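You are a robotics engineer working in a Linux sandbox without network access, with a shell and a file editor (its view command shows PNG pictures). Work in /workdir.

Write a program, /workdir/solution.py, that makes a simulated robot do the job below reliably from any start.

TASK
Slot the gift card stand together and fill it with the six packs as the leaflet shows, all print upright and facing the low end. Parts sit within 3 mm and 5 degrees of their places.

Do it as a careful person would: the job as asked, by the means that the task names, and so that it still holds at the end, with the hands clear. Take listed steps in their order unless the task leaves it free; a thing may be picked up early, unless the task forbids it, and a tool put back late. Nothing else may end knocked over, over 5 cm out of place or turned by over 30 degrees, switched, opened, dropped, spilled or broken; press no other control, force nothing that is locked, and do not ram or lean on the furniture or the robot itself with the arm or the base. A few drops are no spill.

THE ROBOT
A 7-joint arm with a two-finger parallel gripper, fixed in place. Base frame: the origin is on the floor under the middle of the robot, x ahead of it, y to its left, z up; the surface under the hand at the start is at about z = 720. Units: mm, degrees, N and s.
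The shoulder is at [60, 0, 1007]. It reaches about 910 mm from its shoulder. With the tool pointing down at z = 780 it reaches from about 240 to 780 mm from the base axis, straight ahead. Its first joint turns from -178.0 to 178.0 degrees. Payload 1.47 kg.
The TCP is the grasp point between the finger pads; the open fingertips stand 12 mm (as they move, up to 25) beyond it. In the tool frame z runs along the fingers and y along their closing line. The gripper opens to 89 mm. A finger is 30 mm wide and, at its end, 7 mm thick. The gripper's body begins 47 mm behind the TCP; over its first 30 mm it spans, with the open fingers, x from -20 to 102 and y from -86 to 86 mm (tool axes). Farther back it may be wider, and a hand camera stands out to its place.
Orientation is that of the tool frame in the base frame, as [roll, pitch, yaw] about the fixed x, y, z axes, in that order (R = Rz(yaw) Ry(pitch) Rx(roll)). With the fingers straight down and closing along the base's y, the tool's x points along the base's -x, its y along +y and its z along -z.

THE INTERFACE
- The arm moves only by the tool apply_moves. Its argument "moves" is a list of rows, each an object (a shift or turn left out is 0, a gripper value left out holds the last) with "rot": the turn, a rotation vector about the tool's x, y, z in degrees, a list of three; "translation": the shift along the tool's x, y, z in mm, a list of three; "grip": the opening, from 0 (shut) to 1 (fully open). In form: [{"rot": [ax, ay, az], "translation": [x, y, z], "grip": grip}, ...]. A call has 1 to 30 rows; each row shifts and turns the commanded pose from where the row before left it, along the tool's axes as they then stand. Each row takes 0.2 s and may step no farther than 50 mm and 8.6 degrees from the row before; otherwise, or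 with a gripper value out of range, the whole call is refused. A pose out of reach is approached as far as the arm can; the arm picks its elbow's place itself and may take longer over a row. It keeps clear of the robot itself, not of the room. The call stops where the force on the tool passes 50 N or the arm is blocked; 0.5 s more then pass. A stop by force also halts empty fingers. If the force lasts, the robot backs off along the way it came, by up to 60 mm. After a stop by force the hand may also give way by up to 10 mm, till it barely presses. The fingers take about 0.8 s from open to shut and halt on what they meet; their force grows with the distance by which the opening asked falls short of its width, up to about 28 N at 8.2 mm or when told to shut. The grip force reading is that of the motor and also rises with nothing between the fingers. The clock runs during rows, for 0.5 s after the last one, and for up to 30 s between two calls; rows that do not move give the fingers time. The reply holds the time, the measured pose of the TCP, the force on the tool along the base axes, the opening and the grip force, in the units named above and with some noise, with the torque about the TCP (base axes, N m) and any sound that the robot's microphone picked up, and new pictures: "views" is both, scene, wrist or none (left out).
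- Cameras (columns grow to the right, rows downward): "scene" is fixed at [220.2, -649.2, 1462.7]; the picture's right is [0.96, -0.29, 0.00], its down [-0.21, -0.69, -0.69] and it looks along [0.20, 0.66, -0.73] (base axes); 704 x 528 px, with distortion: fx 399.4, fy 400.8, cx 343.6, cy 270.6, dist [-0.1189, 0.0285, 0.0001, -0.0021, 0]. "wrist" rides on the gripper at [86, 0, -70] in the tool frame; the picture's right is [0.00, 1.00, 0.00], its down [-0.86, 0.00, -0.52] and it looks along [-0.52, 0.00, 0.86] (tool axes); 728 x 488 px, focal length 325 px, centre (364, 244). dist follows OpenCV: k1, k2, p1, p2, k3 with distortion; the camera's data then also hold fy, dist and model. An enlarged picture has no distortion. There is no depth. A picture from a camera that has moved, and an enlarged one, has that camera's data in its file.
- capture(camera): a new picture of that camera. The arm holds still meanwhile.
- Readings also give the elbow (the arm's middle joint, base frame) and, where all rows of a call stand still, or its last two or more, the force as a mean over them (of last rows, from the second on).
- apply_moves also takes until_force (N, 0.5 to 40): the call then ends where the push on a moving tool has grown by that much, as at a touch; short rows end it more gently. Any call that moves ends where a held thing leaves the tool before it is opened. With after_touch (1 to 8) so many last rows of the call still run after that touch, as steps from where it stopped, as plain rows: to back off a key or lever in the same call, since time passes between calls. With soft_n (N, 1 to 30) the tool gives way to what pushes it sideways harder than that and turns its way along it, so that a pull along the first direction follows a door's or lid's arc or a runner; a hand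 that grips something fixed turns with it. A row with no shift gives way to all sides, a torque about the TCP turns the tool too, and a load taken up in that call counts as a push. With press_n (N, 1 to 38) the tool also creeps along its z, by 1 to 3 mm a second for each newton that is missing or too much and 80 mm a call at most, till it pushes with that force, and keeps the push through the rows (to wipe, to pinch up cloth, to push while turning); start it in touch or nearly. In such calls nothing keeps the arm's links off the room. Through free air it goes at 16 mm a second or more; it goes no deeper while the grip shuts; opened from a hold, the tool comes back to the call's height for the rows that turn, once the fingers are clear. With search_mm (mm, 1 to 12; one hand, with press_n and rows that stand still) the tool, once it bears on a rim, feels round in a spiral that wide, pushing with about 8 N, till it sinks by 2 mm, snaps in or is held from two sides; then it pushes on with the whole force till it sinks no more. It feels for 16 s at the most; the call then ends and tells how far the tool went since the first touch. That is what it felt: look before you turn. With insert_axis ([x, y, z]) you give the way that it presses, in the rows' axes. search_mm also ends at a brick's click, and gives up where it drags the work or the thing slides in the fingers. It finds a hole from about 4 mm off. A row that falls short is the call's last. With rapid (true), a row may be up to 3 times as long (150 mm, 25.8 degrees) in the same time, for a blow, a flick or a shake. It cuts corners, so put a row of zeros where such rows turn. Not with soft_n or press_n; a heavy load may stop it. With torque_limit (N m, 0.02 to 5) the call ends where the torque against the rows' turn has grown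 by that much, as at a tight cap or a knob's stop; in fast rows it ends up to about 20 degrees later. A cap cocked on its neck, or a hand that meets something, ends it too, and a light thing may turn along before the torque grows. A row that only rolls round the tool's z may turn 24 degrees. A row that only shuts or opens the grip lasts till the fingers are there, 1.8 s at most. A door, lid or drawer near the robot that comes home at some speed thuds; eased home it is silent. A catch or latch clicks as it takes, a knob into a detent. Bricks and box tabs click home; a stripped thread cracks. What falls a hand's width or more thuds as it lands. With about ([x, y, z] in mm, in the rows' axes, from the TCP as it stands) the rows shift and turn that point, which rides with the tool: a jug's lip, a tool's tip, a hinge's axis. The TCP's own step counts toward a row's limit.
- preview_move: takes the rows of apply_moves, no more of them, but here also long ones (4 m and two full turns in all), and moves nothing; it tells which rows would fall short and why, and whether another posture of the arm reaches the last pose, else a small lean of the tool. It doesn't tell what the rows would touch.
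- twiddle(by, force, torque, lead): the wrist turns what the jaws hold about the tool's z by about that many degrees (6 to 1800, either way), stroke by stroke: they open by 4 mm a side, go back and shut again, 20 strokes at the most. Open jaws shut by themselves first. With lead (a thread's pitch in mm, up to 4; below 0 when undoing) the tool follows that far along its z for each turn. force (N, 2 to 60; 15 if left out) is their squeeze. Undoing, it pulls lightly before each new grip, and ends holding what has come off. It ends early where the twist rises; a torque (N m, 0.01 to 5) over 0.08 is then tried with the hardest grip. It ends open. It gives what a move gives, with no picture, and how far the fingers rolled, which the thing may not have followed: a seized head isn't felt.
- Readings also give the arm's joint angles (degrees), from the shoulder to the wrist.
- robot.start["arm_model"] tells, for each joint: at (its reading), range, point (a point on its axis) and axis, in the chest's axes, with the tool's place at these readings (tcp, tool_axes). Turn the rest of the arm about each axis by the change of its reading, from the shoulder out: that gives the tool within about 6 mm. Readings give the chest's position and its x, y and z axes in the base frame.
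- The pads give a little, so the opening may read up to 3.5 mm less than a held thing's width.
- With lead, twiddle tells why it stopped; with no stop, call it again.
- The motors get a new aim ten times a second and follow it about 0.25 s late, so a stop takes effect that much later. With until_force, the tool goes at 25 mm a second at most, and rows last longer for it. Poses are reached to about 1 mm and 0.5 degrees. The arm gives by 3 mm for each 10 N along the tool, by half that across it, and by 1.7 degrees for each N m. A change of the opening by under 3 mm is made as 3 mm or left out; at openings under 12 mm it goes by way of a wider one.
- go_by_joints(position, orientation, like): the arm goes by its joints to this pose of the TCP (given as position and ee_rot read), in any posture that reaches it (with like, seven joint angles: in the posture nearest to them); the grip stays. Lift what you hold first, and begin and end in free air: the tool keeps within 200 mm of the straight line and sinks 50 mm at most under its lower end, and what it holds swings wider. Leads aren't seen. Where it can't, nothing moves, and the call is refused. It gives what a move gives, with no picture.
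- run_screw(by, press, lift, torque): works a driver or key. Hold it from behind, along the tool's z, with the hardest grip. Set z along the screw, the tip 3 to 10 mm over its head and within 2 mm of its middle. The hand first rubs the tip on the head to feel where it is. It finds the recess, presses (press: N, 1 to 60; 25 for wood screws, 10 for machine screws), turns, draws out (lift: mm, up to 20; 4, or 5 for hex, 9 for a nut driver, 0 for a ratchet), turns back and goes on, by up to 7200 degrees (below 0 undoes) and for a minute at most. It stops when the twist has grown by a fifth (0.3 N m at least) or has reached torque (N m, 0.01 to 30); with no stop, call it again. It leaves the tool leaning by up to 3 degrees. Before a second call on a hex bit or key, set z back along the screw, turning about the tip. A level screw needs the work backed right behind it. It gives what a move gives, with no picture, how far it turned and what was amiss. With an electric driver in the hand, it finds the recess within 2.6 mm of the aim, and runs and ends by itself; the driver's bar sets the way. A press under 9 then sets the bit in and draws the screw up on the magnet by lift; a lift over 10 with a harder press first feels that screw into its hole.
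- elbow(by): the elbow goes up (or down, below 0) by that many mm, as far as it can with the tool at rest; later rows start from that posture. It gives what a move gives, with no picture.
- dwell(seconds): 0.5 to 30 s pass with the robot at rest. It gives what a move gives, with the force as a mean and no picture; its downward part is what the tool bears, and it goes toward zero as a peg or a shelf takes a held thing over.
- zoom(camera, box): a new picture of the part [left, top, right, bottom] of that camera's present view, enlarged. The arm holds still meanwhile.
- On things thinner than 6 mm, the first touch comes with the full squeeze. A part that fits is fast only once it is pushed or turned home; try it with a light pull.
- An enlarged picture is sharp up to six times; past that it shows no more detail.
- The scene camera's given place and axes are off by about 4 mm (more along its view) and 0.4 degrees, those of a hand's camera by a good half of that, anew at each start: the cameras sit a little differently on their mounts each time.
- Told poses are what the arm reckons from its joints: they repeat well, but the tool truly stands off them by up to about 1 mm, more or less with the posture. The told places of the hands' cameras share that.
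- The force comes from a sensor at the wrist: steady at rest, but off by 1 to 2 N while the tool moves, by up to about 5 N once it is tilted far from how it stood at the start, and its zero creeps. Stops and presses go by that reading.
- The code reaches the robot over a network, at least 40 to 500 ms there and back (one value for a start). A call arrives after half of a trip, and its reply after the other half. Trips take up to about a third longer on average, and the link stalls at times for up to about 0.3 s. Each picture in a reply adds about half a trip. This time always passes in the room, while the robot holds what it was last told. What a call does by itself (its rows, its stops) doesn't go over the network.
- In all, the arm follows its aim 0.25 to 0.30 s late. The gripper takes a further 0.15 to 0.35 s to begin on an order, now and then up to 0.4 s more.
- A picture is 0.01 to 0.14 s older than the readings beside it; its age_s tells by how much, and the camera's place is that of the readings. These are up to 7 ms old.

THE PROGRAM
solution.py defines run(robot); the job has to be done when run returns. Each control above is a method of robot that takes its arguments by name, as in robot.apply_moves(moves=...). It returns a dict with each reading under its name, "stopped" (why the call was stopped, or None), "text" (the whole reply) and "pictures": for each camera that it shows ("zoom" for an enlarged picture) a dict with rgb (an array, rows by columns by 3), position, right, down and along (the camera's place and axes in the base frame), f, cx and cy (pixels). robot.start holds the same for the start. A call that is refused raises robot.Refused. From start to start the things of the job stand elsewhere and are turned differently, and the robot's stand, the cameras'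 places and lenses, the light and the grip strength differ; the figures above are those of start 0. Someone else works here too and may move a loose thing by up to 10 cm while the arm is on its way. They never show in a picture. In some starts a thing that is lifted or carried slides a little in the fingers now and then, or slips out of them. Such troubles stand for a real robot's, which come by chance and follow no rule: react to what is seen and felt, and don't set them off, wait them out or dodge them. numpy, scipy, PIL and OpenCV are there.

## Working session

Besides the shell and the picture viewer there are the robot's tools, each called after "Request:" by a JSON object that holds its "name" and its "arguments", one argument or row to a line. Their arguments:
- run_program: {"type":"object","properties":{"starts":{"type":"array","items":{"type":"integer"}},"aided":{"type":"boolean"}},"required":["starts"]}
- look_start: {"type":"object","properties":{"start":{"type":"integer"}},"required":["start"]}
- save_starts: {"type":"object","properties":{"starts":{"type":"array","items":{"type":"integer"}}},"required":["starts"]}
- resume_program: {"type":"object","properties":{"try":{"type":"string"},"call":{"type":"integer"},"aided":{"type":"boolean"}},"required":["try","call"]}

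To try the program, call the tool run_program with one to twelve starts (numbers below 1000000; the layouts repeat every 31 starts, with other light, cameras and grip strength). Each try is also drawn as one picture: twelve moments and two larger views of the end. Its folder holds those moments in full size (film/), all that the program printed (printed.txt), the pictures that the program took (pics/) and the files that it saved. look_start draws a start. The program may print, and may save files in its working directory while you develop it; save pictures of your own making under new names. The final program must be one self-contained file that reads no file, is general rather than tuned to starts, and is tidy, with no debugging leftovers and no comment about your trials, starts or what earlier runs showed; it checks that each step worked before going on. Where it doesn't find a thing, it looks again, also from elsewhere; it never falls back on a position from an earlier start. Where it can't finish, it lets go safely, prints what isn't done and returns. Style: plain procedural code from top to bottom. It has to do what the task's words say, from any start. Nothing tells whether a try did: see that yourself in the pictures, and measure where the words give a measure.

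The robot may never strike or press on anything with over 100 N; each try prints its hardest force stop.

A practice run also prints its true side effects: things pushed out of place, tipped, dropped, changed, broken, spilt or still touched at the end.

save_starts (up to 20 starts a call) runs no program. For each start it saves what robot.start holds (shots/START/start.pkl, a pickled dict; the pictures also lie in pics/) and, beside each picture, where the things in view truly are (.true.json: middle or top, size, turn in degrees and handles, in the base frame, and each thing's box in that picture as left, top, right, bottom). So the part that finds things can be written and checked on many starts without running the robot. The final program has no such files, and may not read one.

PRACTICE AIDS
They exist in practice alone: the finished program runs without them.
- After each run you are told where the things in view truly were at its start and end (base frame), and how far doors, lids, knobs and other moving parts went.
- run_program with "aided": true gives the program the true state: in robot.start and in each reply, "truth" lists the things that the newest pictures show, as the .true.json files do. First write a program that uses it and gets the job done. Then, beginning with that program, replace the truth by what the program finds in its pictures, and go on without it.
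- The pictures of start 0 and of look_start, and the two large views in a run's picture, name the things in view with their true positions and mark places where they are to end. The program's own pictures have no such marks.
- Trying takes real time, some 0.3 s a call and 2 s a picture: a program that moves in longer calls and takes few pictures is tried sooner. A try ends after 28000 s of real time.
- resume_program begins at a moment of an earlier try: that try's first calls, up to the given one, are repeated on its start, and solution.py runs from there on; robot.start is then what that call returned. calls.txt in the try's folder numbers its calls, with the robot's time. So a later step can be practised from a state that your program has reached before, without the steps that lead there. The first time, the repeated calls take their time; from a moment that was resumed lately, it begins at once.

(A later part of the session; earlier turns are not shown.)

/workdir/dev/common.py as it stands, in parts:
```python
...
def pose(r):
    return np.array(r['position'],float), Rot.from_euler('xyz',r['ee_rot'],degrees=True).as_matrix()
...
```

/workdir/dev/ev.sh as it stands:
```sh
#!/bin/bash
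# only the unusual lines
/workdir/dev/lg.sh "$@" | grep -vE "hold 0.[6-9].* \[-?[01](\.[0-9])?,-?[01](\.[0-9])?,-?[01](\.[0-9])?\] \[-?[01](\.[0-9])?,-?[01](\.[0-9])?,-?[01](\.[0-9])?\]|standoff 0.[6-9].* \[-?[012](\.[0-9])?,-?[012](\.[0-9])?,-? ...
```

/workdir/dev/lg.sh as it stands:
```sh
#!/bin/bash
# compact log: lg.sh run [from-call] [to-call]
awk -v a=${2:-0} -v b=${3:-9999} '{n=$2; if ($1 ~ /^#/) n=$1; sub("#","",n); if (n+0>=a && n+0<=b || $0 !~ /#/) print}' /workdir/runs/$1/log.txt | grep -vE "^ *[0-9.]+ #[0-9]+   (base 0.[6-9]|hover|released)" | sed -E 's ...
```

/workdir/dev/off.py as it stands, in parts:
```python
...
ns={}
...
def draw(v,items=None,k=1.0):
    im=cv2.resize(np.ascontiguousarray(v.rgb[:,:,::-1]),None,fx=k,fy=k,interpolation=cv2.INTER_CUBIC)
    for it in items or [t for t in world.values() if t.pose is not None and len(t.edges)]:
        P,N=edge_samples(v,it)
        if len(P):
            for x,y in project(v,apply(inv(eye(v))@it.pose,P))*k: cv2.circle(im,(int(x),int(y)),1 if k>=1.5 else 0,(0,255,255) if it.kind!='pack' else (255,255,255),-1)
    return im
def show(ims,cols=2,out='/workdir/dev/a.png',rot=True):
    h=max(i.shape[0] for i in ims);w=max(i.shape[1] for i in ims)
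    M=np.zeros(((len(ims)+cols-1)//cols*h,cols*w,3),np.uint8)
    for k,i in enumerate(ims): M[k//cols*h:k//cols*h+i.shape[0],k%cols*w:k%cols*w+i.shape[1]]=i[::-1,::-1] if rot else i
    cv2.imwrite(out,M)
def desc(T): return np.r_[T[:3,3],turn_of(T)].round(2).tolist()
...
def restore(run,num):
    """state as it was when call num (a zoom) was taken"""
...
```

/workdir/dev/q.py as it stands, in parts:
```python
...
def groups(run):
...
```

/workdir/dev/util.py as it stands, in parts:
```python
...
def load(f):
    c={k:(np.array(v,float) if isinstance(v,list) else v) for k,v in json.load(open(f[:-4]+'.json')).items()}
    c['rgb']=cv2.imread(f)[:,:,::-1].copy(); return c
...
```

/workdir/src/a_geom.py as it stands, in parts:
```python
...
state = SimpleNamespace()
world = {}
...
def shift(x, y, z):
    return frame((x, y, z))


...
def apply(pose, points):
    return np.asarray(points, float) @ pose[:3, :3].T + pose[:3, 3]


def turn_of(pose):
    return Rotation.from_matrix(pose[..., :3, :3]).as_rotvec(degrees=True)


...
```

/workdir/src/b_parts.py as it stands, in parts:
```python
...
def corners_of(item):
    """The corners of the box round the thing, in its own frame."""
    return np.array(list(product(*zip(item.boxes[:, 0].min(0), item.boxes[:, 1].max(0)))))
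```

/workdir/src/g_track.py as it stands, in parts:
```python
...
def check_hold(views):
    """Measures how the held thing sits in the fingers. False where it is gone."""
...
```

```bash
cd /workdir; ls runs | tail -8; W=170 dev/ev.sh 020_start6 | head -150
```

```text
018_start9
019_start9
020_start10
020_start13
020_start20
020_start24
020_start6
020_start9
 9.2 #5 board 0.64
 9.2 #5 base [np.float64(0.44),np.float64(0.69)]
 32.0 #16 mount [2.7 0.5 0.8] [0.19 0.02 0.03] 5 0.79
 62.4 #29 leaflet 0.62 [-292 246 1] [-1.3 -0.1 -4.9]
 62.4 #29 found purple 0.77 [-151.5,-54.8,42.2] [-0.1,-0.1,-19.2]
 62.4 #29 found teal 0.75 [-427,-15.8,-3.6] [77.1,-61.6,-59.2]
 62.4 #29 found orange 0.77 [-333.5,-135.8,41.7] [0,-0.2,-23]
 62.4 #29 found green 0.74 [-116.4,113.5,41.6] [0.1,-0.6,96.5]
 62.4 #29 found red 0.82 [-250.9,196.9,2.5] [78,42.9,39.4]
 62.4 #29 found blue 0.86 [-165.9,15.1,42.3] [-0.1,0.3,-149.8]
 62.4 #29 print teal [nan nan 1 0.37] 2 True
 62.4 #29 print orange [nan nan 0 0] 0 False
 62.4 #29 print red [nan nan 0 0] 0 False
 62.4 #29 print blue [nan nan 0 0] 0 False
 62.4 #29 ASIDE red w58 plumb27 [-240,-100,42.5] [0,0,-135]
 84.4 #32 print red [nan nan 0 0] 0 False
 107.4 #41 set down e[0.2,0.5,1.1] F[0.1,0.4,0.9] w58.1 STOP
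 111.5 #43 PART left side w4 plumb0
 142.4 #59 down 0 e[0,0.3,0.1] F[0.1,-0.1,-0.2] w4.1 
 150.0 #64 PART right side w4 plumb0
 175.3 #80 down 0 e[0,-0.4,0.3] F[0.1,-0.1,0.1] w4.1 
 182.7 #85 PART header w4 plumb15
 202.1 #94 hold 0.75 [2,-0.1,2.3] [0.1,0.8,0]
 223.0 #110 down 0 e[0.3,0.2,2.7] F[1.3,0.3,2.8] w4.1 
 230.5 #115 PART back divider w4 plumb62
 280.6 #135 down 0 e[-0.3,-0.2,1] F[-1.2,-2.5,3.4] w4.1 
 291.3 #140 PART front divider w4 plumb48
 323.4 #151 hold 0.91 [-2.3,0,-3.6] [-0.2,8.6,-0.1]
 338.1 #159 down 0 e[0.4,0.3,0.7] F[-0.6,-0.7,-0.2] w4.1 
 338.1 #160 above 5.29
 347.7 #164 PART front w4 plumb48
 383.3 #181 down 0 e[0.3,0.5,1.8] F[0.1,0.2,2.7] w4.1 
 383.3 #182 hold 0.87 [-0.6,0.1,2.6] [-0.2,5.4,0]
 383.3 #182 above 23.53
 395.3 #189 down 0 e[-0.2,0,4.9] F[0.6,0.8,0.5] w4.1 STOP
 395.3 #190 above 8.94
 404.5 #194 PART purple w58 plumb12
 445.9 #210 down 0 e[0.2,1,0.8] F[0.6,0.1,-0.2] w58.1 
 453.1 #215 PART teal None
 453.1 #215 ASIDE teal w58 plumb12 [-180,100,9] [-69.3,69.3,-69.3]
 496.4 #228 PART teal None
 496.4 #228 ASIDE teal w58 plumb15 [260,40,9] [-69.3,69.3,-69.3]
 542.4 #242 PART teal None
 542.4 #242 ASIDE teal w58 plumb15 [180,40,9] [-69.3,-69.3,69.3]
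 586.3 #256 PART teal None
 586.3 #256 ASIDE teal w58 plumb0 [-180,100,9] [-69.3,69.3,-69.3]
 613.7 #266 hold 0.81 [-0.1,0.2,2] [0.2,0.2,0]
 623.1 #270 PART teal None
 623.1 #270 ASIDE teal w58 plumb15 [260,40,9] [-69.3,69.3,-69.3]
 675.3 #285 PART teal None
 675.3 #285 ASIDE teal w58 plumb15 [220,100,9] [-90,0,0]
 709.6 #298 PART teal None
 709.6 #298 ASIDE teal w58 plumb15 [220,100,9] [-90,0,0]
 731.9 #302 standoff 0.88 [0.1,1.4,3.6] [0.1,-0.2,-0.3]
 752.7 #312 PART teal None
 752.7 #312 ASIDE teal w58 plumb15 [220,100,9] [-90,0,0]
 794.4 #326 PART teal None
 794.4 #326 ASIDE teal w58 plumb15 [220,100,9] [-90,0,0]
 836.2 #340 PART teal None
 836.2 #340 ASIDE teal w58 plumb15 [220,100,9] [-90,0,0]
 869.4 #353 PART teal None
 869.4 #353 ASIDE teal w58 plumb15 [220,100,9] [-90,0,0]
 887.3 #357 standoff 0.94 [0,1.4,-3.8] [0.2,-0.2,0.6]
 907.8 #367 PART teal None
 907.8 #367 ASIDE teal w58 plumb30 [220,100,9] [-90,0,0]
 923.5 #370 standoff 0.84 [-0.6,0.8,4.4] [0.1,-0.1,0]
 934.3 #376 hold 0.51 [-0.1,-0.5,-0.5] [-0.2,0.3,0.1]
 943.9 #380 PART teal None
 943.9 #380 ASIDE teal w58 plumb30 [220,100,9] [-90,0,0]
 981.0 #394 PART teal None
 981.0 #394 ASIDE teal w58 plumb45 [220,100,9] [-90,0,0]
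1012.2 #408 PART teal None
1012.2 #408 ASIDE teal w58 plumb60 [220,100,9] [-90,0,0]
1040.2 #421 PART teal None
1040.2 #421 ASIDE teal w58 plumb15 [180,40,9] [-69.3,69.3,-69.3]
1098.9 #434 PART teal None
1098.9 #434 ASIDE teal w58 plumb0 [-180,100,9] [-69.3,-69.3,69.3]
1111.5 #438 standoff 0.93 [0.5,1.6,3.7] [0,0,-0.4]
1116.4 #440 PICK FAILED e[-0.4,0.9,10.1] F[-0.4,1.1,0.1] w74.1 STOP
1120.5 #442 NO ROUTE
1120.5 #442 NO ROUTE
1120.5 #442 NO ROUTE
1120.5 #442 NO ROUTE
1168.8 #462 found teal 0.86 [182.5,39.9,8.4] [69.5,-68.6,-69.7]
1168.8 #462 print teal [nan nan 0.41 1] 3 True
1168.8 #462 print orange [nan nan 0 0] 0 False
1168.8 #462 print red [nan nan 0 0] 0 False
1168.8 #462 print blue [nan nan 0 0] 0 False
1168.8 #462 PART teal None
1168.8 #462 ASIDE teal None None
1168.8 #462 ASIDE green w18 plumb1 [-180,100,42.5] [0,0,-45]
1208.7 #476 PART teal None
1208.7 #476 ASIDE teal None None
1208.7 #476 ASIDE blue w18 plumb0 [-180,0,42.5] [0,0,45]
1223.1 #480 print blue [nan nan nan nan] 0 False
1250.3 #491 PART teal None
1250.3 #491 ASIDE teal None None
1250.3 #491 ASIDE blue w58 plumb0 [-180,0,42.5] [0,0,45]
1279.1 #504 PART teal None
1279.1 #504 ASIDE teal None None
1279.1 #504 ASIDE blue w18 plumb0 [-180,0,42.5] [0,0,45]
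1314.7 #518 PART teal None
1314.7 #518 ASIDE teal None None
1314.7 #518 ASIDE blue w58 plumb0 [-180,0,42.5] [0,0,45]
1342.9 #531 PART teal None
1342.9 #531 ASIDE teal None None
1342.9 #531 ASIDE blue w58 plumb15 [-180,0,42.5] [0,0,45]
1354.6 #535 standoff 0.88 [-0.9,3.4,-1] [0,0,0.1]
1375.1 #545 PART teal None
1375.1 #545 ASIDE teal None None
1375.1 #545 ASIDE blue w58 plumb15 [-180,0,42.5] [0,0,45]
1407.3 #559 PART teal None
1407.3 #559 ASIDE teal None None
1407.3 #559 ASIDE blue w18 plumb15 [-180,0,42.5] [0,0,45]
1435.1 #572 PART teal None
1435.1 #572 ASIDE teal None None
1435.1 #572 ASIDE blue w18 plumb15 [-180,0,42.5] [0,0,45]
1446.3 #576 standoff 0.91 [4,-1,-1.2] [0.2,-0.1,0.2]
1466.5 #586 PART teal None
1466.5 #586 ASIDE teal None None
1466.5 #586 ASIDE blue w58 plumb15 [-180,0,42.5] [0,0,45]
1502.0 #600 PART teal None
1502.0 #600 ASIDE teal None None
1502.0 #600 ASIDE blue w58 plumb15 [-180,0,42.5] [0,0,45]
1514.0 #604 standoff 0.93 [0.6,-3,-1] [0.1,0,0]
1534.6 #614 PART teal None
1534.6 #614 ASIDE teal None None
1534.6 #614 ASIDE blue w58 plumb30 [-180,0,42.5] [0,0,45]
1547.5 #618 standoff 0.87 [0.1,3.8,-0.3] [0.4,0,0.1]
1567.7 #628 PART teal None
1567.7 #628 ASIDE teal None None
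1567.7 #628 ASIDE blue w58 plumb30 [-180,0,42.5] [0,0,45]
1599.9 #642 PART teal None
1599.9 #642 ASIDE teal None None
1599.9 #642 ASIDE blue w18 plumb30 [-180,0,42.5] [0,0,45]
1628.9 #655 PART teal None
1628.9 #655 ASIDE teal None None
1628.9 #655 ASIDE blue w18 plumb30 [-180,0,42.5] [0,0,45]
1660.0 #669 PART teal None
1660.0 #669 ASIDE teal None None
1660.0 #669 ASIDE blue w58 plumb30 [-180,0,42.5] [0,0,45]
1693.6 #683 PART teal None
1693.6 #683 ASIDE teal None None
1693.6 #683 ASIDE blue w58 plumb30 [-180,0,42.5] [0,0,45]
1704.3 #687 standoff 0.91 [0.1,-3,-0.6] [0,0,-0.1]
1724.5 #697 PART teal None
1724.5 #697 ASIDE teal None None
1724.5 #697 ASIDE blue w18 plumb45 [-180,0,42.5] [0,0,45]
1733.6 #700 standoff 0.93 [0.2,3.3,-1.5] [0.1,-0.4,0.1]
1753.5 #710 PART teal None
```

```bash
cd /workdir; W=170 dev/ev.sh 020_start24 | tail -60
```

```text
 393.9 #148 down 0 e[0.1,0.4,1.4] F[-0.8,-0.2,1.8] w3.9 
 402.5 #153 PART back divider w4 plumb62
 421.3 #160 gripped 3.90 25.40
 446.7 #171 down 0 e[0.6,0.2,2] F[-0.1,0.2,2.6] w3.9 
 446.7 #172 hold 0.80 [-1.1,0,-2.3] [0,0.6,0]
 458.2 #176 PART front divider w4 plumb62
 474.5 #182 gripped 3.90 25.70
 482.4 #185 hold 0.68 [5.9,-0.2,-5.1] [-0.2,-2.6,0]
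 486.0 #189 hold 0.82 [1,0,2.7] [-0.6,-0.6,0.1]
 494.8 #192 down 0 e[0.1,-0.2,50.9] F[-0.6,1.1,0.1] w3.9 STOP
 499.8 #195 down 3 e[3.2,-0.8,50.6] F[-0.5,1.2,0.6] w3.9 STOP
 505.1 #198 down -3 e[-2.7,-1,51] F[-0.4,2,0.3] w3.9 STOP
 510.5 #201 down 6 e[6.1,-1.1,50.6] F[-0.8,1.6,0.3] w3.9 STOP
 516.0 #204 down -6 e[-6.3,-0.9,51.2] F[-0.6,2,0.4] w3.9 STOP
 526.8 #208 down 9 e[9,0,11.1] F[-0.9,1.1,0.3] w3.9 STOP
 526.8 #209 above 10.71
 538.4 #213 placed right side 0.56 [-0.6,0,0.2] [2,0.1,0]
 538.4 #213 placed left side 0.60 [0,0.2,0.2] [2.3,0.1,0.3]
 538.4 #213 PART front w4 plumb40
 555.0 #219 gripped 3.90 25.20
 564.5 #222 hold 0.82 [-2.8,0,0.9] [-0.2,2.9,-0.1]
 577.9 #229 down 0 e[-0.4,0.8,1.5] F[-2.5,0.5,3] w3.9 
 577.9 #230 above 5.32
 588.0 #234 placed right side 0.57 [-0.7,-0.1,0.3] [2,0.1,0.1]
 588.0 #234 PART purple w58 plumb20
 635.5 #250 down 0 e[0,-0.8,0.2] F[-0.1,0.4,-1] w58.0 
 643.4 #255 PART teal w58 plumb12
 685.7 #270 down 0 e[-0.5,-0.7,0.4] F[-0.3,0,-1] w58.0 
 693.4 #275 PART orange w58 plumb20
 734.5 #290 down 0 e[0.3,0.4,-0.2] F[0.1,0.1,-1.2] w58.0 
 742.2 #295 PART green w58 plumb22
 788.2 #311 down 0 e[-0.1,-0.3,0.1] F[0.3,0,-1.1] w58.0 
 793.4 #314 UNWIND [-73.8,-13.9,116.1,128.9,29.5,26.3,156.2]
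 800.9 #318 PART red w58 plumb12
 #325 apply_moves: stopped in row 9: the held thing left the tool; the commanded pose is now the measured one
 818.3 #325 LOST red F[-0.1,0,-1] w49.1 STOP
 880.2 #349 found red 0.73 [-167,-33.9,42.6] [0.2,0.1,-102.2]
 880.2 #349 print red [0 0 1 0.27] 2 True
 880.2 #349 PART red w58 plumb12
 923.3 #362 hold 0.69 [0,0.2,-4.6] [-0.9,0.1,-0.2]
 932.6 #365 down 0 e[0.1,-0.2,0.1] F[-0.3,-0.1,-1.1] w58.0 
 940.3 #370 PART blue None
 940.3 #370 ASIDE blue w58 plumb28 [-180,-100,9] [-41.8,-100.8,100.8]
 968.0 #381 set down e[0.5,0.1,0] F[-0.3,-1,-0.2] w58.0 STOP
 972.4 #383 PART blue None
 972.4 #383 ASIDE blue w58 plumb30 [-180,-100,42.5] [0,0,0]
1004.0 #394 hold 0.88 [0.7,2.2,1] [-0.5,0.2,0]
1010.1 #396 set down e[0.4,0.2,1] F[0.4,-0.2,-0.2] w58.0 STOP
1014.6 #398 PART blue w58 plumb12
1049.6 #413 down 0 e[0.1,-0.1,0.8] F[0.1,-0.2,-1.4] w58.0 
1059.9 #420 placed left side 0.65 [-0.7,0.1,0.1] [2.3,0,0.4]
1059.9 #420 placed header 0.85 [3.2,-0.3,-0.1] [0,0.2,0.2]
1059.9 #420 placed purple 0.87 [2.6,-1.5,-0.7] [0.9,0.1,0]
1059.9 #420 placed orange 0.77 [2.4,-1.5,0.3] [0.8,0,0.1]
1071.7 #423 placed left side 0.64 [-0.6,0.2,0.2] [2.1,0.1,0.3]
1071.7 #423 placed header 0.78 [2.2,-0.7,-0.8] [0,0.2,0.1]
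1071.7 #423 placed purple 0.78 [2.1,-2.5,-0.5] [0.1,0.1,-0.1]
1071.7 #423 placed orange 0.73 [2.1,-2,-0.4] [-0.5,0.1,0.1]
1071.7 #423 PART purple None
1071.7 #423 ASIDE purple None None
```

```bash
cd /workdir; cat dev/q.py; python3 - <<'E'
import pickle
s=pickle.load(open('runs/020_start24/shots.pkl','rb'))
for k in (185,187,188,189,209):
    if k in s:
        print(k,s[k]['held'])
        for t in s[k]['truth']:
            if 'divider' in t['name'] or 'base' in t['name']: print('   ',{a:b for a,b in t.items() if a not in('box',)})
E
W=200 dev/lg.sh 020_start24 176 260
```

```text
from off import *
ns['trace']=lambda *a:None
import re
src=open('/workdir/src/d_vision.py').read()
s=src[src.index('def locate'):].replace("    item.pose = max(results","    state.results=results\n    item.pose = max(results")
exec(s,ns)
def groups(run):
    L=open(glob.glob(f'../runs/{run}*')[0]+'/log.txt').read().split('\n'); N=nums(run); out=[]; first=None
    for l in L:
        m=re.match(r'\s*[\d.]+ #(\d+)\s+(\w+)',l)
        if not m: continue
        n=int(m[1])
        if m[2]=='gripped': first=None
        if m[2]=='hold':
            first=first or (n-2 if n-2 in N and n-1 in N else n)
            out.append((first,(n-2,n-1,n) if n-1 in N and n-2 in N else (n,)))
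    return out
if __name__=='__main__':
 for run in sys.argv[1:]:
  for first,g in groups(run):
    restore(run,first); ref=state.held.in_hand.copy(); o=''
    if state.held.kind=='pack': continue
    V=[restore(run,n) for n in g]; it=state.held; it.in_hand=ref; it.pose=p0=state.tool@ref
    check_hold(V)
    for sc,p in state.results[:3]:
        d=desc(shift(*-it.pivot)@inv(p0)@p@shift(*it.pivot)); o+=f" | {sc:.2f} {d[0]:5.1f} {d[2]:5.1f} {d[4]:5.1f}"
    print(run[-7:],g[-1],len(g),it.kind[:6].ljust(6),o)
185 ['front divider']
    {'name': 'divider panel', 'centre': [431.0, 393.0, 981.0], 'size': [180.0, 4.0, 64.0], 'yaw': -46.0, 'tilt': 1, 'foot_top_z': [949.0, 1014.0]}
    {'name': 'divider panel', 'centre': [457.0, 423.0, 805.0], 'size': [180.0, 4.0, 64.0], 'yaw': -45.0, 'tilt': 0, 'foot_top_z': [773.0, 837.0]}
    {'name': 'stepped stand base', 'centre': [449.0, 413.0, 771.0], 'size': [190.0, 128.0, 84.0], 'yaw': -45.0, 'tilt': 0, 'foot_top_z': [729.0, 813.0]}
187 ['front divider']
    {'name': 'divider panel', 'centre': [424.0, 395.0, 849.0], 'size': [180.0, 4.0, 64.0], 'yaw': -46.0, 'tilt': 2, 'foot_top_z': [814.0, 884.0]}
    {'name': 'divider panel', 'centre': [457.0, 423.0, 805.0], 'size': [180.0, 4.0, 64.0], 'yaw': -45.0, 'tilt': 0, 'foot_top_z': [773.0, 837.0]}
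    {'name': 'stepped stand base', 'centre': [449.0, 413.0, 771.0], 'size': [190.0, 128.0, 84.0], 'yaw': -45.0, 'tilt': 0, 'foot_top_z': [729.0, 813.0]}
188 ['front divider']
    {'name': 'divider panel', 'centre': [425.0, 395.0, 849.0], 'size': [180.0, 4.0, 64.0], 'yaw': -46.0, 'tilt': 2, 'foot_top_z': [814.0, 884.0]}
    {'name': 'divider panel', 'centre': [457.0, 423.0, 805.0], 'size': [180.0, 4.0, 64.0], 'yaw': -45.0, 'tilt': 0, 'foot_top_z': [773.0, 837.0]}
    {'name': 'stepped stand base', 'centre': [449.0, 413.0, 771.0], 'size': [190.0, 128.0, 84.0], 'yaw': -45.0, 'tilt': 0, 'foot_top_z': [729.0, 813.0]}
189 ['front divider']
    {'name': 'divider panel', 'centre': [424.0, 395.0, 849.0], 'size': [180.0, 4.0, 64.0], 'yaw': -46.0, 'tilt': 2, 'foot_top_z': [814.0, 884.0]}
    {'name': 'divider panel', 'centre': [457.0, 423.0, 805.0], 'size': [180.0, 4.0, 64.0], 'yaw': -45.0, 'tilt': 0, 'foot_top_z': [773.0, 837.0]}
    {'name': 'stepped stand base', 'centre': [449.0, 413.0, 771.0], 'size': [190.0, 128.0, 84.0], 'yaw': -45.0, 'tilt': 0, 'foot_top_z': [729.0, 813.0]}
209 ['front divider']
    {'name': 'divider panel', 'centre': [441.0, 402.0, 781.0], 'size': [180.0, 4.0, 64.0], 'yaw': -45.0, 'tilt': 3, 'foot_top_z': [745.0, 818.0]}
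    {'name': 'divider panel', 'centre': [460.0, 421.0, 805.0], 'size': [180.0, 4.0, 64.0], 'yaw': -46.0, 'tilt': 1, 'foot_top_z': [773.0, 837.0]}
    {'name': 'stepped stand base', 'centre': [449.0, 413.0, 771.0], 'size': [190.0, 128.0, 84.0], 'yaw': -45.0, 'tilt': 0, 'foot_top_z': [729.0, 813.0]}
 458.2 #176 placed right side 0.56 [0,0.2,-0.1] [-1,-0.1,0]
 458.2 #176 placed left side 0.61 [-0.2,0.2,0] [-1,-0.1,-0.1]
 458.2 #176 placed back divider 0.85 [-0.8,0.2,-0.2] [0,-0.1,-0.2]
 458.2 #176 PART front divider w4 z[-0.88,0,-0.47] cam[-0.5,0,0.9] plumb62
 467.0 #179 standoff 0.84 [-0.8,-0.7,0.2] [-0.5,0,0.1]
 474.5 #182 gripped 3.90 25.70
 482.4 #185 hold 0.68 [5.9,-0.2,-5.1] [-0.2,-2.6,0]
 486.0 #189 hold 0.82 [1,0,2.7] [-0.6,-0.6,0.1]
 #192 touch r10
 494.8 #192 down 0 e[0.1,-0.2,50.9] r[0,0,-0.1] F[-0.6,1.1,0.1] T[-0.07,0.03,0.18] w3.9 STOP
 #195 touch r5
 499.8 #195 down 3 e[3.2,-0.8,50.6] r[0,-0.1,0.3] F[-0.5,1.2,0.6] T[-0.06,0.01,0.15] w3.9 STOP
 #198 touch r6
 505.1 #198 down -3 e[-2.7,-1,51] r[-0.1,0.1,-0.2] F[-0.4,2,0.3] T[-0.04,0.03,0.17] w3.9 STOP
 #201 touch r6
 510.5 #201 down 6 e[6.1,-1.1,50.6] r[0,0.1,0.2] F[-0.8,1.6,0.3] T[-0.01,0.07,0.13] w3.9 STOP
 #204 touch r6
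 516.0 #204 down -6 e[-6.3,-0.9,51.2] r[0,0.1,0.2] F[-0.6,2,0.4] T[-0.03,0.03,0.14] w3.9 STOP
 #208 touch r9
 526.8 #208 down 9 e[9,0,11.1] r[0.1,0.2,-0.2] F[-0.9,1.1,0.3] T[-0.11,0.02,0.18] w3.9 STOP
 526.8 #209 hold 0.78 [-0.3,0,-0.4] [0,-0.4,0]
 526.8 #209 above 10.71
 538.4 #213 placed right side 0.56 [-0.6,0,0.2] [2,0.1,0]
 538.4 #213 placed left side 0.60 [0,0.2,0.2] [2.3,0.1,0.3]
 538.4 #213 placed front divider 0.82 [0.7,-0.2,0.6] [0,0.1,-0.1]
 538.4 #213 PART front w4 z[-0.64,0,-0.77] cam[-0.8,0,0.6] plumb40
 547.3 #216 standoff 0.80 [-0.3,0.2,0.1] [0.3,0,0]
 555.0 #219 gripped 3.90 25.20
 564.5 #222 hold 0.82 [-2.8,0,0.9] [-0.2,2.9,-0.1]
 567.6 #226 hold 0.68 [0.2,0,0] [0,-0.3,0]
 577.9 #229 down 0 e[-0.4,0.8,1.5] r[0.3,0.2,0.1] F[-2.5,0.5,3] T[-0.09,0.19,0.06] w3.9 
 577.9 #230 hold 0.77 [0.7,0,0.5] [0.1,0.8,0]
 577.9 #230 above 5.32
 588.0 #234 placed right side 0.57 [-0.7,-0.1,0.3] [2,0.1,0.1]
 588.0 #234 placed front 0.86 [1.2,-0.1,0.7] [0.1,0.3,0.1]
 588.0 #234 placed left side 0.62 [0.1,-0.8,0.1] [1.6,0,-0.2]
 588.0 #234 PART purple w58 z[0,0.34,-0.94] cam[0,-0.9,-0.3] plumb20
 600.6 #238 standoff 0.81 [0.5,1.1,-0.7] [-0.1,-0.1,0.1]
 600.6 #238 print purple [1 0.52 nan nan] 0 True
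 608.8 #241 gripped 58.00 22.60
 622.2 #245 hold 0.79 [-0.2,1.1,-0.1] [-0.7,-0.2,-0.1]
 625.3 #247 hold 0.83 [0,-0.2,0.5] [0,0,-0.1]
 #249 touch r3
 635.5 #250 down 0 e[0,-0.8,0.2] r[-0.3,-0.4,0] F[-0.1,0.4,-1] T[0.04,0.02,-0.01] w58.0 
 635.5 #251 hold 0.80 [-0.1,-0.4,0.1] [-0.3,-0.1,-0.1]
 635.5 #251 above 0.44
 643.4 #255 placed purple 0.83 [0.7,-0.9,-0.9] [1.5,0,0.1]
 643.4 #255 PART teal w58 z[0,0.21,-0.98] cam[0,-1,-0.2] plumb12
 657.2 #259 standoff 0.87 [0.3,1.1,-1] [0.1,-0.2,0.2]
 657.2 #259 print teal [1 0.34 nan nan] 0 True
```

```bash
cd /workdir/dev; cat > q3.py <<'E'
from off import *
run=sys.argv[1]; ns_=list(map(int,sys.argv[2:]))
V=[restore(run,n) for n in ns_]; it=state.held
check_hold(V)
print(desc(inv(world['base'].pose)@it.pose@shift(0,0,32)))
show([draw(v,[it],1.0) for v in V]+[np.ascontiguousarray(v.rgb[:,:,::-1]) for v in V],3)
E
python3 q3.py 020_start24 187 188 189
```

```text
  hold 0.8207960793371967 [1.0, 0.0, 2.7] [-0.6, -0.6, 0.1]
[1.65, -29.39, 110.55, -0.68, -0.9, -0.17]
```

View /workdir/dev/a.png

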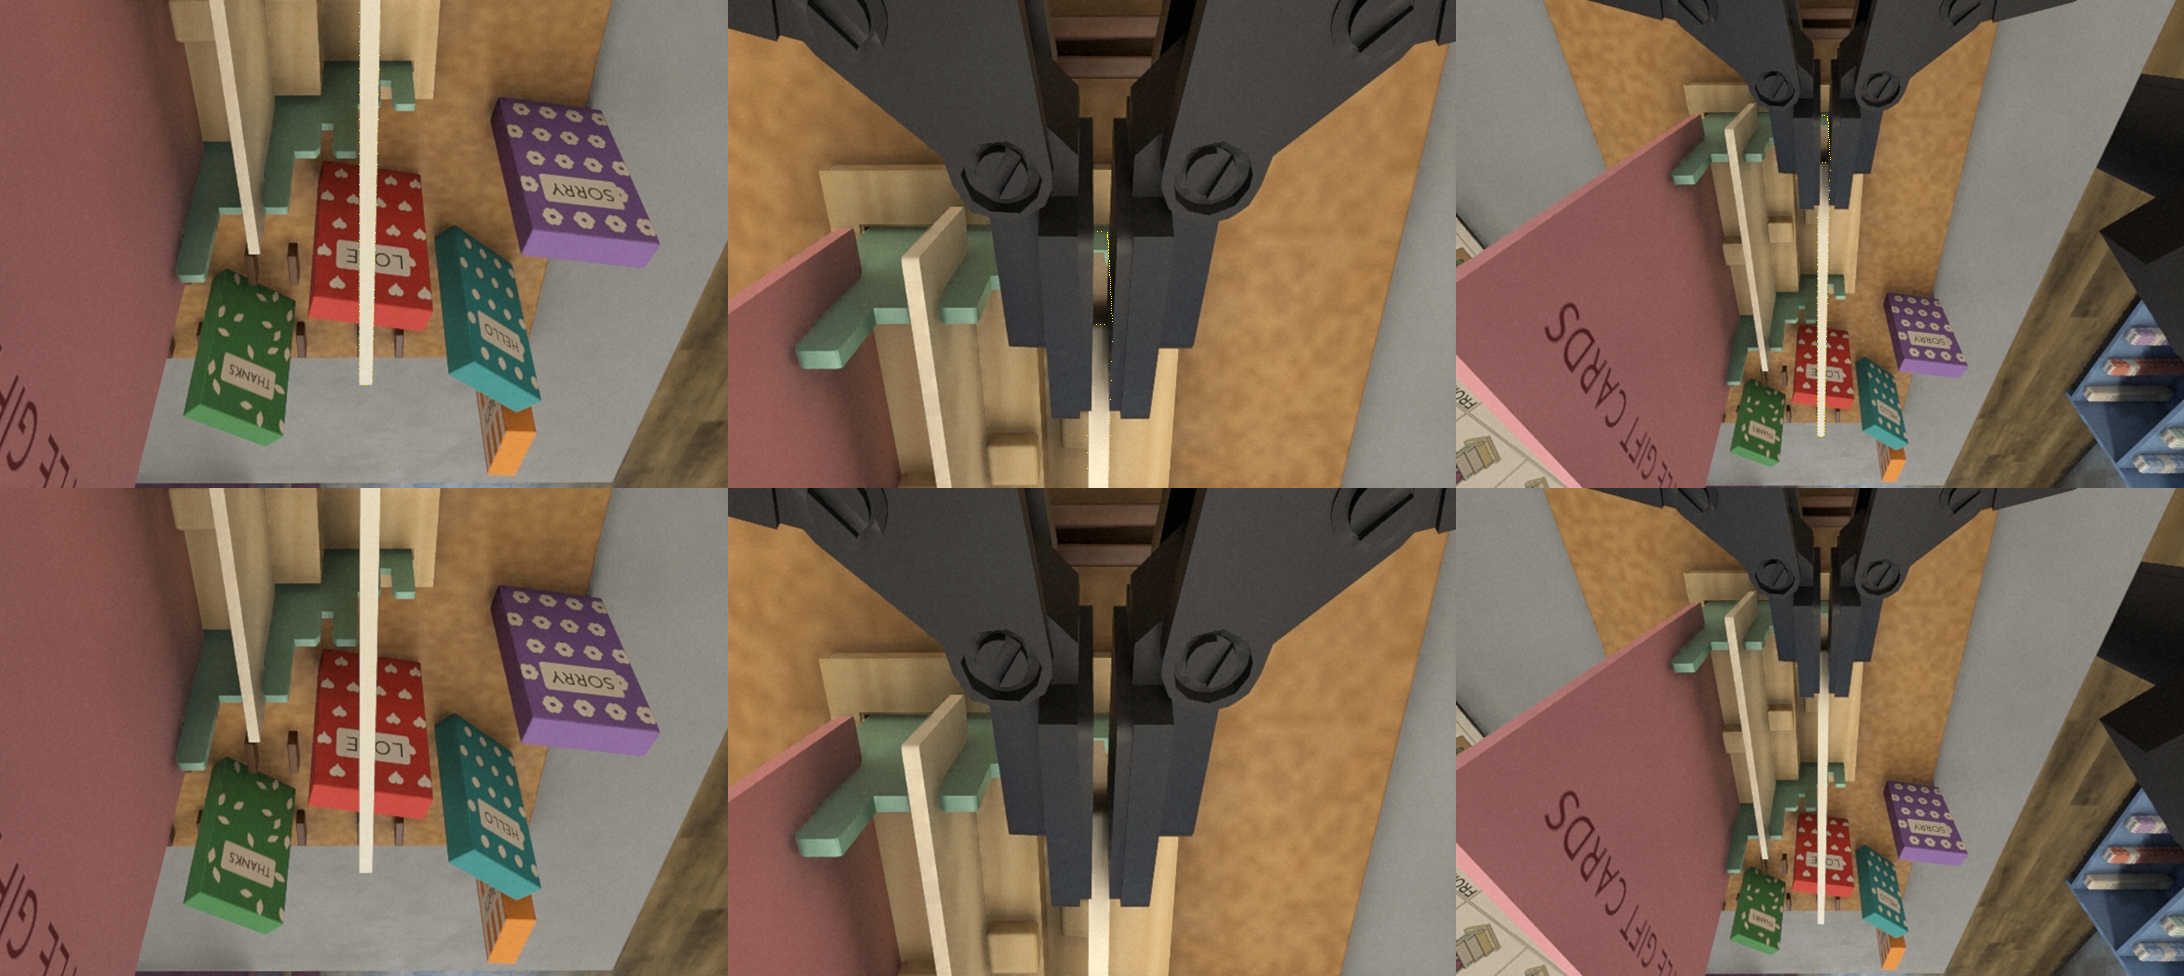

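```bash
cd /workdir/dev; cat > q4.py <<'E'
from off import *
import q
ns['trace']=lambda *a:None
NAMES={'side':'stepped side panel','header':'tall header panel','divider':'divider panel','front':'low front panel','pack':'gift card pack'}
def true_of(v,it):
    c=apply(it.pose,corners_of(it).mean(0))
    T=[t for t in v.truth or [] if t['name']==NAMES[it.kind]]
    if not T: return None
    t=min(T,key=lambda t:norm(np.array(t['centre'])-c))
    return t if norm(np.array(t['centre'])-c)<30 else None
if __name__=='__main__':
 for run in sys.argv[1:]:
  for first,g in q.groups(run):
    restore(run,first); ref=state.held.in_hand.copy()
    if state.held.kind=='pack': continue
    V=[restore(run,n) for n in g]; it=state.held; t=true_of(V[-1],it)
    if t is None: continue
    mid=corners_of(it).mean(0); p0=state.tool@ref
    tr=apply(inv(p0),t['centre'])-mid
    check_hold(V); es=apply(inv(p0)@it.pose,mid)-mid
    tilt=np.degrees(np.arccos(it.pose[2,2]))
    if norm(tr)>2.2 or norm(tr-es)>2: print(run[-7:],g[-1],len(g),it.kind[:6].ljust(6),'true',tr.round(1),t['tilt'],'est',es.round(1),round(tilt,1),'rot',turn_of(inv(p0)@it.pose)[1].round(1),'pivot',(it.pivot-mid).round(),'ERR' if norm((tr-es)[::2])>2 else '',flush=True)
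E
timeout 570 python3 q4.py 020_start24 020_start6 020_start9 020_start10 020_start13 020_start20 017_start0 017_start18 017_start24 017_start9 017_start10 2>&1
```

```text
start24 97 1 side   true [-2.   0.9  2.3] 2 est [-1.5  1.4  3.6] 2.1 rot 2.6 pivot [30.  0. 29.] 
start24 149 1 header true [-1.1  0.2 -1.6] 0 est [0.2 0.2 1.1] 0.3 rot -0.7 pivot [41. -0. 51.] ERR
start24 167 3 divide true [-0.9  0.9 -0.5] 0 est [0.1 0.6 1.4] 0.7 rot -0.6 pivot [97.  0. 20.] ERR
start24 185 1 divide true [  2.4   0.4 -16. ] 1 est [ 6.8  0.4 -9.4] 2.8 rot -2.6 pivot [96. -0. 19.] ERR
start24 189 3 divide true [  2.7  -0.1 -15.4] 2 est [ 8.   0.1 -7.6] 1.2 rot -3.2 pivot [96. -0. 19.] ERR
start24 209 1 divide true [  3.1  -0.3 -16.5] 3 est [ 7.9  0.  -8.7] 0.2 rot -3.6 pivot [96. -0. 19.] ERR
start24 222 1 front  true [-1.5  0.5 -1. ] 0 est [-3.4  0.9  5.9] 2.8 rot 2.9 pivot [98.  0. 13.] ERR
start24 226 3 front  true [-1.4 -0.2 -0.7] 3 est [-3.1  0.8  5.3] 0.7 rot 2.6 pivot [98.  0. 13.] ERR
start24 230 1 front  true [-2.   0.   4.5] 2 est [-2.5  0.8  7.1] 1.1 rot 3.4 pivot [98.  0. 13.] ERR
_start6 81 1 side   true [ 0.9 -0.1 -0.3] 0 est [-2.6 -0.4  5.5] 6.7 rot 7.1 pivot [30. -0. 29.] ERR
_start6 98 3 header true [-0.3  0.  -1.3] 1 est [ 1.3 -2.4  2.9] 0.3 rot 0.8 pivot [41. -0. 52.] ERR
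_start6 111 1 header true [-0.1 -0.3 -0.3] 0 est [ 2.6 -0.9 20.6] 0.3 rot 0.1 pivot [41. -0. 52.] ERR
_start6 127 1 divide true [-0.8 -0.1 -1.2] 0 est [-0.   2.6  0. ] 0.7 rot -0.0 pivot [97.  0. 20.] 
_start6 131 3 divide true [-1.3 -0.5 -1. ] 0 est [-0.2  1.6  0.2] 0.3 rot -0.4 pivot [97.  0. 20.] 
_start6 136 1 divide true [-0.9 -0.6 -0.8] 1 est [0.4 4.7 0.1] 1.6 rot -0.6 pivot [97.  0. 20.] 
_start6 155 3 divide true [-0.3 -0.4 -0.3] 8 est [-11.5   1.4   7.3] 0.6 rot 8.7 pivot [99.  0. 25.] ERR
_start6 160 1 divide true [-4.9  0.4 12. ] 1 est [-4.5  0.1 11.3] 0.3 rot 8.5 pivot [99.  0. 25.] 
_start6 178 3 front  true [-0.5  0.  -0.8] 1 est [-0.2 -1.7  2. ] 0.1 rot 0.9 pivot [98.  0. 11.] ERR
_start6 182 1 front  true [-1.1  0.3  0. ] 0 est [ 0.1 -1.9  2.9] 0.6 rot 0.8 pivot [98.  0. 11.] ERR
_start6 186 3 front  true [-0.1  0.4 -0.1] 0 est [-0.9 -0.2 14.9] 5.5 rot 6.3 pivot [98.  0. 11.] ERR
_start6 190 1 front  true [-2.1 -0.   7.2] 0 est [ 2.4  0.  41. ] 14.6 rot 19.8 pivot [98.  0. 11.] ERR
_start9 150 1 divide true [ 0.9 -0.1 -0.6] 0 est [0.3 1.4 1.3] 0.4 rot 0.5 pivot [98.  0. 26.] 
_start9 154 3 divide true [ 0.9 -0.3 -1. ] 0 est [0.2 0.9 2.4] 0.6 rot 0.9 pivot [98.  0. 26.] ERR
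_start9 159 1 divide true [0.1 0.  0.1] 0 est [-0.2  0.8  2.8] 0.5 rot 1.0 pivot [98.  0. 26.] ERR
_start9 172 1 front  true [ 0.2 -0.2 -0.9] 0 est [0.6 0.9 0.9] 0.5 rot 0.3 pivot [98.  0. 10.] 
_start9 176 3 front  true [ 0.3 -0.2 -1.1] 0 est [0.5 1.1 1.1] 0.1 rot 0.3 pivot [98.  0. 10.] ERR
_start9 180 1 front  true [ 0.5 -0.2 -0.6] 0 est [-0.7  1.   2.8] 3.6 rot 3.7 pivot [98.  0. 10.] ERR
start10 81 1 header true [ 0.9  0.2 -1.4] 0 est [ 0.4 -0.6  0.8] 0.3 rot 0.1 pivot [32. -0. 53.] ERR
start10 85 3 header true [ 1.1 -0.1 -1. ] 0 est [ 0.3 -0.7  0.9] 0.2 rot 0.2 pivot [32. -0. 53.] 
start10 98 1 header true [ 1.  -0.  -0.9] 0 est [ 0.5 -0.6  1.5] 0.3 rot 0.4 pivot [32. -0. 53.] ERR
start10 115 1 divide true [ 0.5  0.4 -5. ] 3 est [ 1.1  0.  -4.3] 2.6 rot -2.5 pivot [98.  0. 19.] 
start10 119 3 divide true [-0.  -0.2 -4.6] 0 est [ 0.9 -0.  -4.4] 0.2 rot -2.5 pivot [98.  0. 19.] 
start10 124 1 divide true [ 1.2 -0.1 -5. ] 0 est [ 1.1  0.1 -4.5] 0.1 rot -2.6 pivot [98.  0. 19.] 
start10 138 1 divide true [  2.6  -0.1 -10.7] 6 est [ 0.  -0.2 -1.1] 0.6 rot -0.5 pivot [98.  0. 24.] ERR
start10 142 3 divide true [ 3.3  0.  -9.8] 6 est [-0.2 -0.2 -1.1] 0.7 rot -0.3 pivot [98.  0. 24.] ERR
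start10 189 1 front  true [-0.1 -0.6 -1.1] 0 est [-0.5 -1.2  2. ] 1.2 rot 0.9 pivot [98.  0. 12.] ERR
start10 193 3 front  true [-0.4 -0.5 -1.5] 1 est [-0.4 -1.2  3.8] 1.1 rot 1.6 pivot [98.  0. 12.] ERR
start10 197 1 front  true [-0.3 -0.   1.1] 0 est [-0.5 -0.8  5.1] 0.6 rot 2.2 pivot [98.  0. 12.] ERR
start13 48 1 side   true [-0.3  0.4 -1.3] 0 est [-0.2 -0.9  0.5] 0.1 rot -0.0 pivot [30. -0. 31.] 
start13 69 1 side   true [-0.7  0.6 -1.2] 0 est [-0.2 -0.6  0.6] 0.1 rot 0.2 pivot [31.  0. 30.] 
start13 82 1 header true [-0.8 -0.1 -1.3] 0 est [ 0.5 -0.1  0.7] 0.5 rot 0.2 pivot [42.  0. 52.] ERR
start13 86 3 header true [-0.6 -0.5 -1.2] 0 est [ 0.9 -0.1  1.2] 0.3 rot 0.3 pivot [42.  0. 52.] ERR
start13 99 1 header true [-0.6 -0.  -7.2] 1 est [ 1.7 -0.1 -5.5] 0.8 rot -0.4 pivot [42.  0. 52.] ERR
start13 113 1 divide true [-1.6  0.3 -1.1] 0 est [ 0.3  0.3 -0.5] 0.6 rot -0.0 pivot [97.  0. 20.] ERR
start13 164 1 front  true [ 0.  -1.2 -5.7] 3 est [ 0.3 -0.8 -6.1] 2.3 rot -2.3 pivot [97.  0.  6.] 
start13 168 3 front  true [ 0.2 -0.5 -5.4] 1 est [ 0.6 -0.3 -5.8] 0.5 rot -2.3 pivot [97.  0.  6.] 
start13 172 1 front  true [-0.6 -0.4 -5.2] 1 est [ 0.6 -0.3 -5.7] 0.2 rot -2.3 pivot [97.  0.  6.] 
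start20 96 1 header true [ 3.1 -0.4 -5.5] 4 est [ 6.6  0.5 -4.6] 4.5 rot -4.6 pivot [41. -0. 52.] ERR
start20 100 3 header true [ 3.2  0.4 -5.5] 0 est [ 2.9  0.5 -5.4] 0.1 rot -4.2 pivot [41. -0. 52.] 
start20 113 1 header true [ 3.8  0.4 -5.6] 0 est [ 3.5  0.7 -5.5] 0.4 rot -4.3 pivot [41. -0. 52.] 
start20 183 1 front  true [ 0.8  0.5 -0.1] 1 est [-1.   0.4 -2.2] 0.2 rot 0.3 pivot [96. -0.  4.] ERR
_start0 83 1 header true [-0.2  0.3 -0.6] 0 est [ 0.1 -0.4  1.3] 0.5 rot 0.5 pivot [41. -0. 51.] 
_start0 87 3 header true [ 0.3 -0.6 -0.9] 1 est [ 0.6 -0.5  2.7] 0.1 rot 0.5 pivot [41. -0. 51.] ERR
_start0 92 1 header true [ 0.  -0.2  0. ] 1 est [ 0.8 -0.3  2.9] 0.3 rot 0.4 pivot [41. -0. 51.] ERR
_start0 161 1 front  true [-0.   0.2  0.4] 1 est [-0.8 -0.2 -1.8] 0.5 rot 0.5 pivot [96. -0.  5.] ERR
start18 46 3 side   true [-0.6 -0.  -1.3] 0 est [ 0.3 -0.1  0.5] 0.4 rot 0.1 pivot [30.  0. 30.] ERR
start18 65 1 side   true [-1.3 -0.5 -0.9] 0 est [ 0.6 -0.1 -0.1] 0.1 rot 0.1 pivot [30. -0. 31.] ERR
start18 73 1 side   true [-0.9 -0.5 -1.1] 0 est [ 0.4 -0.2  0.5] 0.2 rot 0.2 pivot [30. -0. 31.] ERR
start18 86 1 header true [ 1.1 -0.2 -1.6] 0 est [0.7 0.7 0.7] 0.4 rot 0.1 pivot [41. -0. 51.] ERR
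start18 90 3 header true [ 1.4  0.2 -0.5] 1 est [1.1 0.2 1.5] 0.3 rot 0.3 pivot [41. -0. 51.] ERR
start18 95 1 header true [ 1.3  0.3 -1.5] 0 est [1.  0.5 1.8] 0.2 rot 0.5 pivot [41. -0. 51.] ERR
start18 153 1 front  true [ 1.1 -0.2 -6.1] 3 est [ 0.4  0.8 -6.6] 2.3 rot -2.2 pivot [96.  0.  6.] 
start18 157 3 front  true [ 0.9 -0.6 -6. ] 1 est [ 1.2  0.7 -6.6] 0.4 rot -2.3 pivot [96.  0.  6.] 
start18 161 1 front  true [ 0.5 -0.3 -6.3] 1 est [ 0.8  0.7 -6.1] 0.3 rot -2.4 pivot [96.  0.  6.] 
start24 69 1 side   true [ 1.   0.1 -2.8] 4 est [ 1.8  0.5 -2.3] 3.4 rot -3.5 pivot [29. -0. 30.] 
start24 73 3 side   true [-0.   0.7 -3.1] 0 est [ 1.   0.4 -2.1] 0.1 rot -3.6 pivot [29. -0. 30.] 
start24 78 1 side   true [ 1.4  0.2 -3.9] 2 est [ 2.1  0.5 -3.5] 1.6 rot -5.2 pivot [29. -0. 30.] 
start24 113 1 header true [ 2.6 -0.4 -4.5] 4 est [ 3.   0.4 -1.8] 2.7 rot -2.6 pivot [42.  0. 52.] ERR
start24 117 3 header true [ 2.1  0.4 -4.3] 1 est [ 2.8  0.6 -2.6] 0.4 rot -3.0 pivot [42.  0. 52.] 
start24 122 1 header true [ 1.9  0.1 -4.6] 0 est [ 5.7  0.6 -2.6] 0.6 rot -4.0 pivot [42.  0. 52.] ERR
start24 158 1 divide true [  4.2   0.8 -20.6] 2 est [  8.9  -0.2 -12.9] 5.2 rot -5.0 pivot [97. -0. 20.] ERR
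start24 162 3 divide true [  4.1   1.4 -20.6] 3 est [  7.5  -0.2 -15.1] 0.8 rot -4.1 pivot [97. -0. 20.] ERR
start24 166 1 divide true [  4.7   0.1 -21.3] 3 est [  7.7  -1.  -14.9] 0.4 rot -4.3 pivot [97. -0. 20.] ERR
start24 170 3 divide true [  4.    0.4 -20.8] 2 est [ 10.9  -0.8 -14. ] 0.3 rot -3.8 pivot [97. -0. 20.] ERR
start24 174 1 divide true [  4.4  -1.  -21.3] 2 est [  8.1  -1.5 -14.1] 1.0 rot -4.9 pivot [97. -0. 20.] ERR
start24 178 3 divide true [  4.   -0.2 -21.2] 2 est [ 12.2  -1.2 -12.7] 0.5 rot -4.3 pivot [97. -0. 20.] ERR
start24 182 1 divide true [  4.5  -1.  -21.2] 2 est [  8.8  -1.6 -13.2] 0.8 rot -5.2 pivot [97. -0. 20.] ERR
start24 186 3 divide true [  4.8  -1.5 -22.1] 2 est [ 14.   -1.8 -11.7] 0.9 rot -5.2 pivot [97. -0. 20.] ERR
start24 190 1 divide true [  4.3  -1.7 -22. ] 3 est [ 14.1  -2.  -11.3] 0.0 rot -5.3 pivot [97. -0. 20.] ERR
start24 194 3 divide true [  4.6  -1.5 -21.9] 3 est [ 10.3  -1.7 -12.5] 0.8 rot -6.0 pivot [97. -0. 20.] ERR
start24 198 1 divide true [  4.   -2.7 -21.6] 3 est [ 10.6  -2.9 -12.3] 0.2 rot -6.2 pivot [97. -0. 20.] ERR
start24 204 3 divide true [  5.8  -2.  -22.2] 3 est [ 10.4  -3.5 -13. ] 0.2 rot -6.2 pivot [97. -0. 20.] ERR
_start9 102 1 header true [-0.9 -0.2 -0.1] 4 est [-1.4  0.3  2.3] 4.2 rot 3.6 pivot [41. -0. 51.] ERR
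_start9 139 3 header true [-1.6 -0.3  0.3] 0 est [-2.1 -0.3  2.4] 0.5 rot 3.3 pivot [41. -0. 51.] ERR
_start9 152 1 header true [ 4.7 -0.3 -0.7] 0 est [4.3 0.6 0.6] 0.2 rot 0.1 pivot [41.  0. 51.] 
_start9 156 3 header true [ 4.5  0.2 -0.4] 0 est [4.2 0.6 0.4] 0.2 rot 0.1 pivot [41.  0. 51.] 
_start9 160 1 header true [ 4.6  0.1 -0.1] 0 est [4.1 0.5 0.2] 0.3 rot 0.1 pivot [41.  0. 51.] 
_start9 164 3 header true [ 4.2  0.5 -0.6] 0 est [3.7 0.5 0.2] 0.3 rot 0.1 pivot [41.  0. 51.] 
_start9 168 1 header true [ 4.4 -0.7 -0.2] 0 est [4.1 0.3 0.5] 0.0 rot -0.1 pivot [41.  0. 51.] 
_start9 172 3 header true [ 4.1  0.2 -0.5] 0 est [4.2 0.5 0.3] 0.1 rot -0.0 pivot [41.  0. 51.] 
_start9 176 1 header true [ 3.2 -0.2  1.6] 3 est [3.  0.5 3.1] 3.0 rot 2.8 pivot [41.  0. 51.] 
_start9 180 3 header true [ 3.5 -0.2  1.1] 3 est [3.  0.6 2.8] 2.8 rot 2.7 pivot [41.  0. 51.] 
_start9 184 1 header true [-2.1 -0.2  9.3] 9 est [-1.9  0.6 10.6] 8.7 rot 11.4 pivot [41.  0. 51.] 
_start9 188 3 header true [-3.1  0.1  8.8] 9 est [-2.3  0.7 10.5] 9.0 rot 11.4 pivot [41.  0. 51.] 
_start9 192 1 header true [-6.6  0.3 17.5] 9 est [-6.2  0.8 18.3] 8.7 rot 20.1 pivot [41.  0. 51.] 
start10 107 1 divide true [ 1.2 -0.2 -4.5] 3 est [ 1.   0.4 -4.6] 2.6 rot -2.4 pivot [97.  0. 20.] 
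start10 111 3 divide true [ 0.4  0.2 -4.2] 0 est [ 0.8  0.5 -4.1] 0.4 rot -2.4 pivot [97.  0. 20.] 
start10 116 1 divide true [-0.5  0.2 -9.1] 1 est [ 6.1  1.  -2. ] 2.3 rot -5.2 pivot [97.  0. 20.] ERR
start10 120 3 divide true [ 0.1 -0.5 -9. ] 0 est [ 6.1  0.5 -2.6] 2.7 rot -5.2 pivot [97.  0. 20.] ERR
start10 124 1 divide true [-0.2  0.3 -8.3] 3 est [ 5.8  0.2 -2.2] 0.1 rot -5.1 pivot [97.  0. 20.] ERR
start10 128 3 divide true [ 0.  -0.1 -9.4] 2 est [ 5.4  0.6 -3.1] 0.3 rot -5.0 pivot [97.  0. 20.] ERR
start10 132 1 divide true [-0.1 -1.3 -8.4] 2 est [ 5.1  0.3 -3. ] 0.3 rot -4.8 pivot [97.  0. 20.] ERR
start10 136 3 divide true [ 0.  -1.8 -9.3] 2 est [ 0.4 -0.7 -5.9] 3.0 rot -2.1 pivot [97.  0. 20.] ERR
start10 141 1 divide true [-0.5 -1.3 -8.4] 0 est [ 1.9 -0.1 -5.9] 0.7 rot -3.1 pivot [97.  0. 20.] ERR
start10 155 1 divide true [ 0.7 -0.5 -4.3] 2 est [-0.7  0.4  1.2] 0.7 rot 0.5 pivot [99. -0. 25.] ERR
start10 159 3 divide true [ 1.  -0.6 -4.3] 3 est [-4.5  0.   6.1] 6.6 rot 6.9 pivot [99. -0. 25.] ERR
start10 163 1 divide true [-2.8 -0.8  9.2] 0 est [-4.4 -0.5  8.9] 1.7 rot 8.1 pivot [99. -0. 25.] 
start10 167 3 divide true [-3.2 -0.8  8.9] 0 est [-4.9 -0.5 11.5] 2.5 rot 9.0 pivot [99. -0. 25.] ERR
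start10 172 1 divide true [-4.5 -0.7 14.1] 1 est [-4.5 -0.1 14.5] 1.4 rot 10.4 pivot [99. -0. 25.] 
start10 185 1 front  true [-0.4 -0.  -0.7] 0 est [-0.6 -0.7  1.5] 0.7 rot 0.6 pivot [98.  0. 13.] ERR
start10 189 3 front  true [ 0.1  0.  -1.1] 1 est [-0.4 -0.3  2. ] 0.4 rot 0.8 pivot [98.  0. 13.] ERR
start10 193 1 front  true [-0.4 -0.5 -0.6] 0 est [-1.  -0.4  3.3] 1.0 rot 1.3 pivot [98.  0. 13.] ERR
```

```bash
cd /workdir; ls runs/020_start6/pics | head -5; ls runs/020_start6/pics | tail -3; ls runs/020_start6/pics/*zoom.png | wc -l; python3 -c "
import pickle;s=pickle.load(open('runs/020_start6/shots.pkl','rb'));print(len(s),sorted(s)[:12])"; head -12 runs/020_start6/calls.txt | cut -c1-120; df -h /workdir | tail -1; du -sh runs
```

```text
000_scene.json
000_scene.png
000_wrist.json
000_wrist.png
003_zoom.json
987_zoom.png
994_zoom.json
994_zoom.png
180
180 [3, 5, 7, 9, 12, 14, 16, 18, 20, 22, 25, 27]
1 1.8 s apply_moves
2 4.6 s go_by_joints
3 4.7 s zoom
4 9.2 s apply_moves
5 9.3 s zoom
6 13.9 s apply_moves
7 14.0 s zoom
8 17.0 s apply_moves
9 17.1 s zoom
10 24.1 s apply_moves
11 26.1 s apply_moves
12 26.2 s zoom
/dev/vda        252G  2.8G   79G   4% /
1.3G	runs
```

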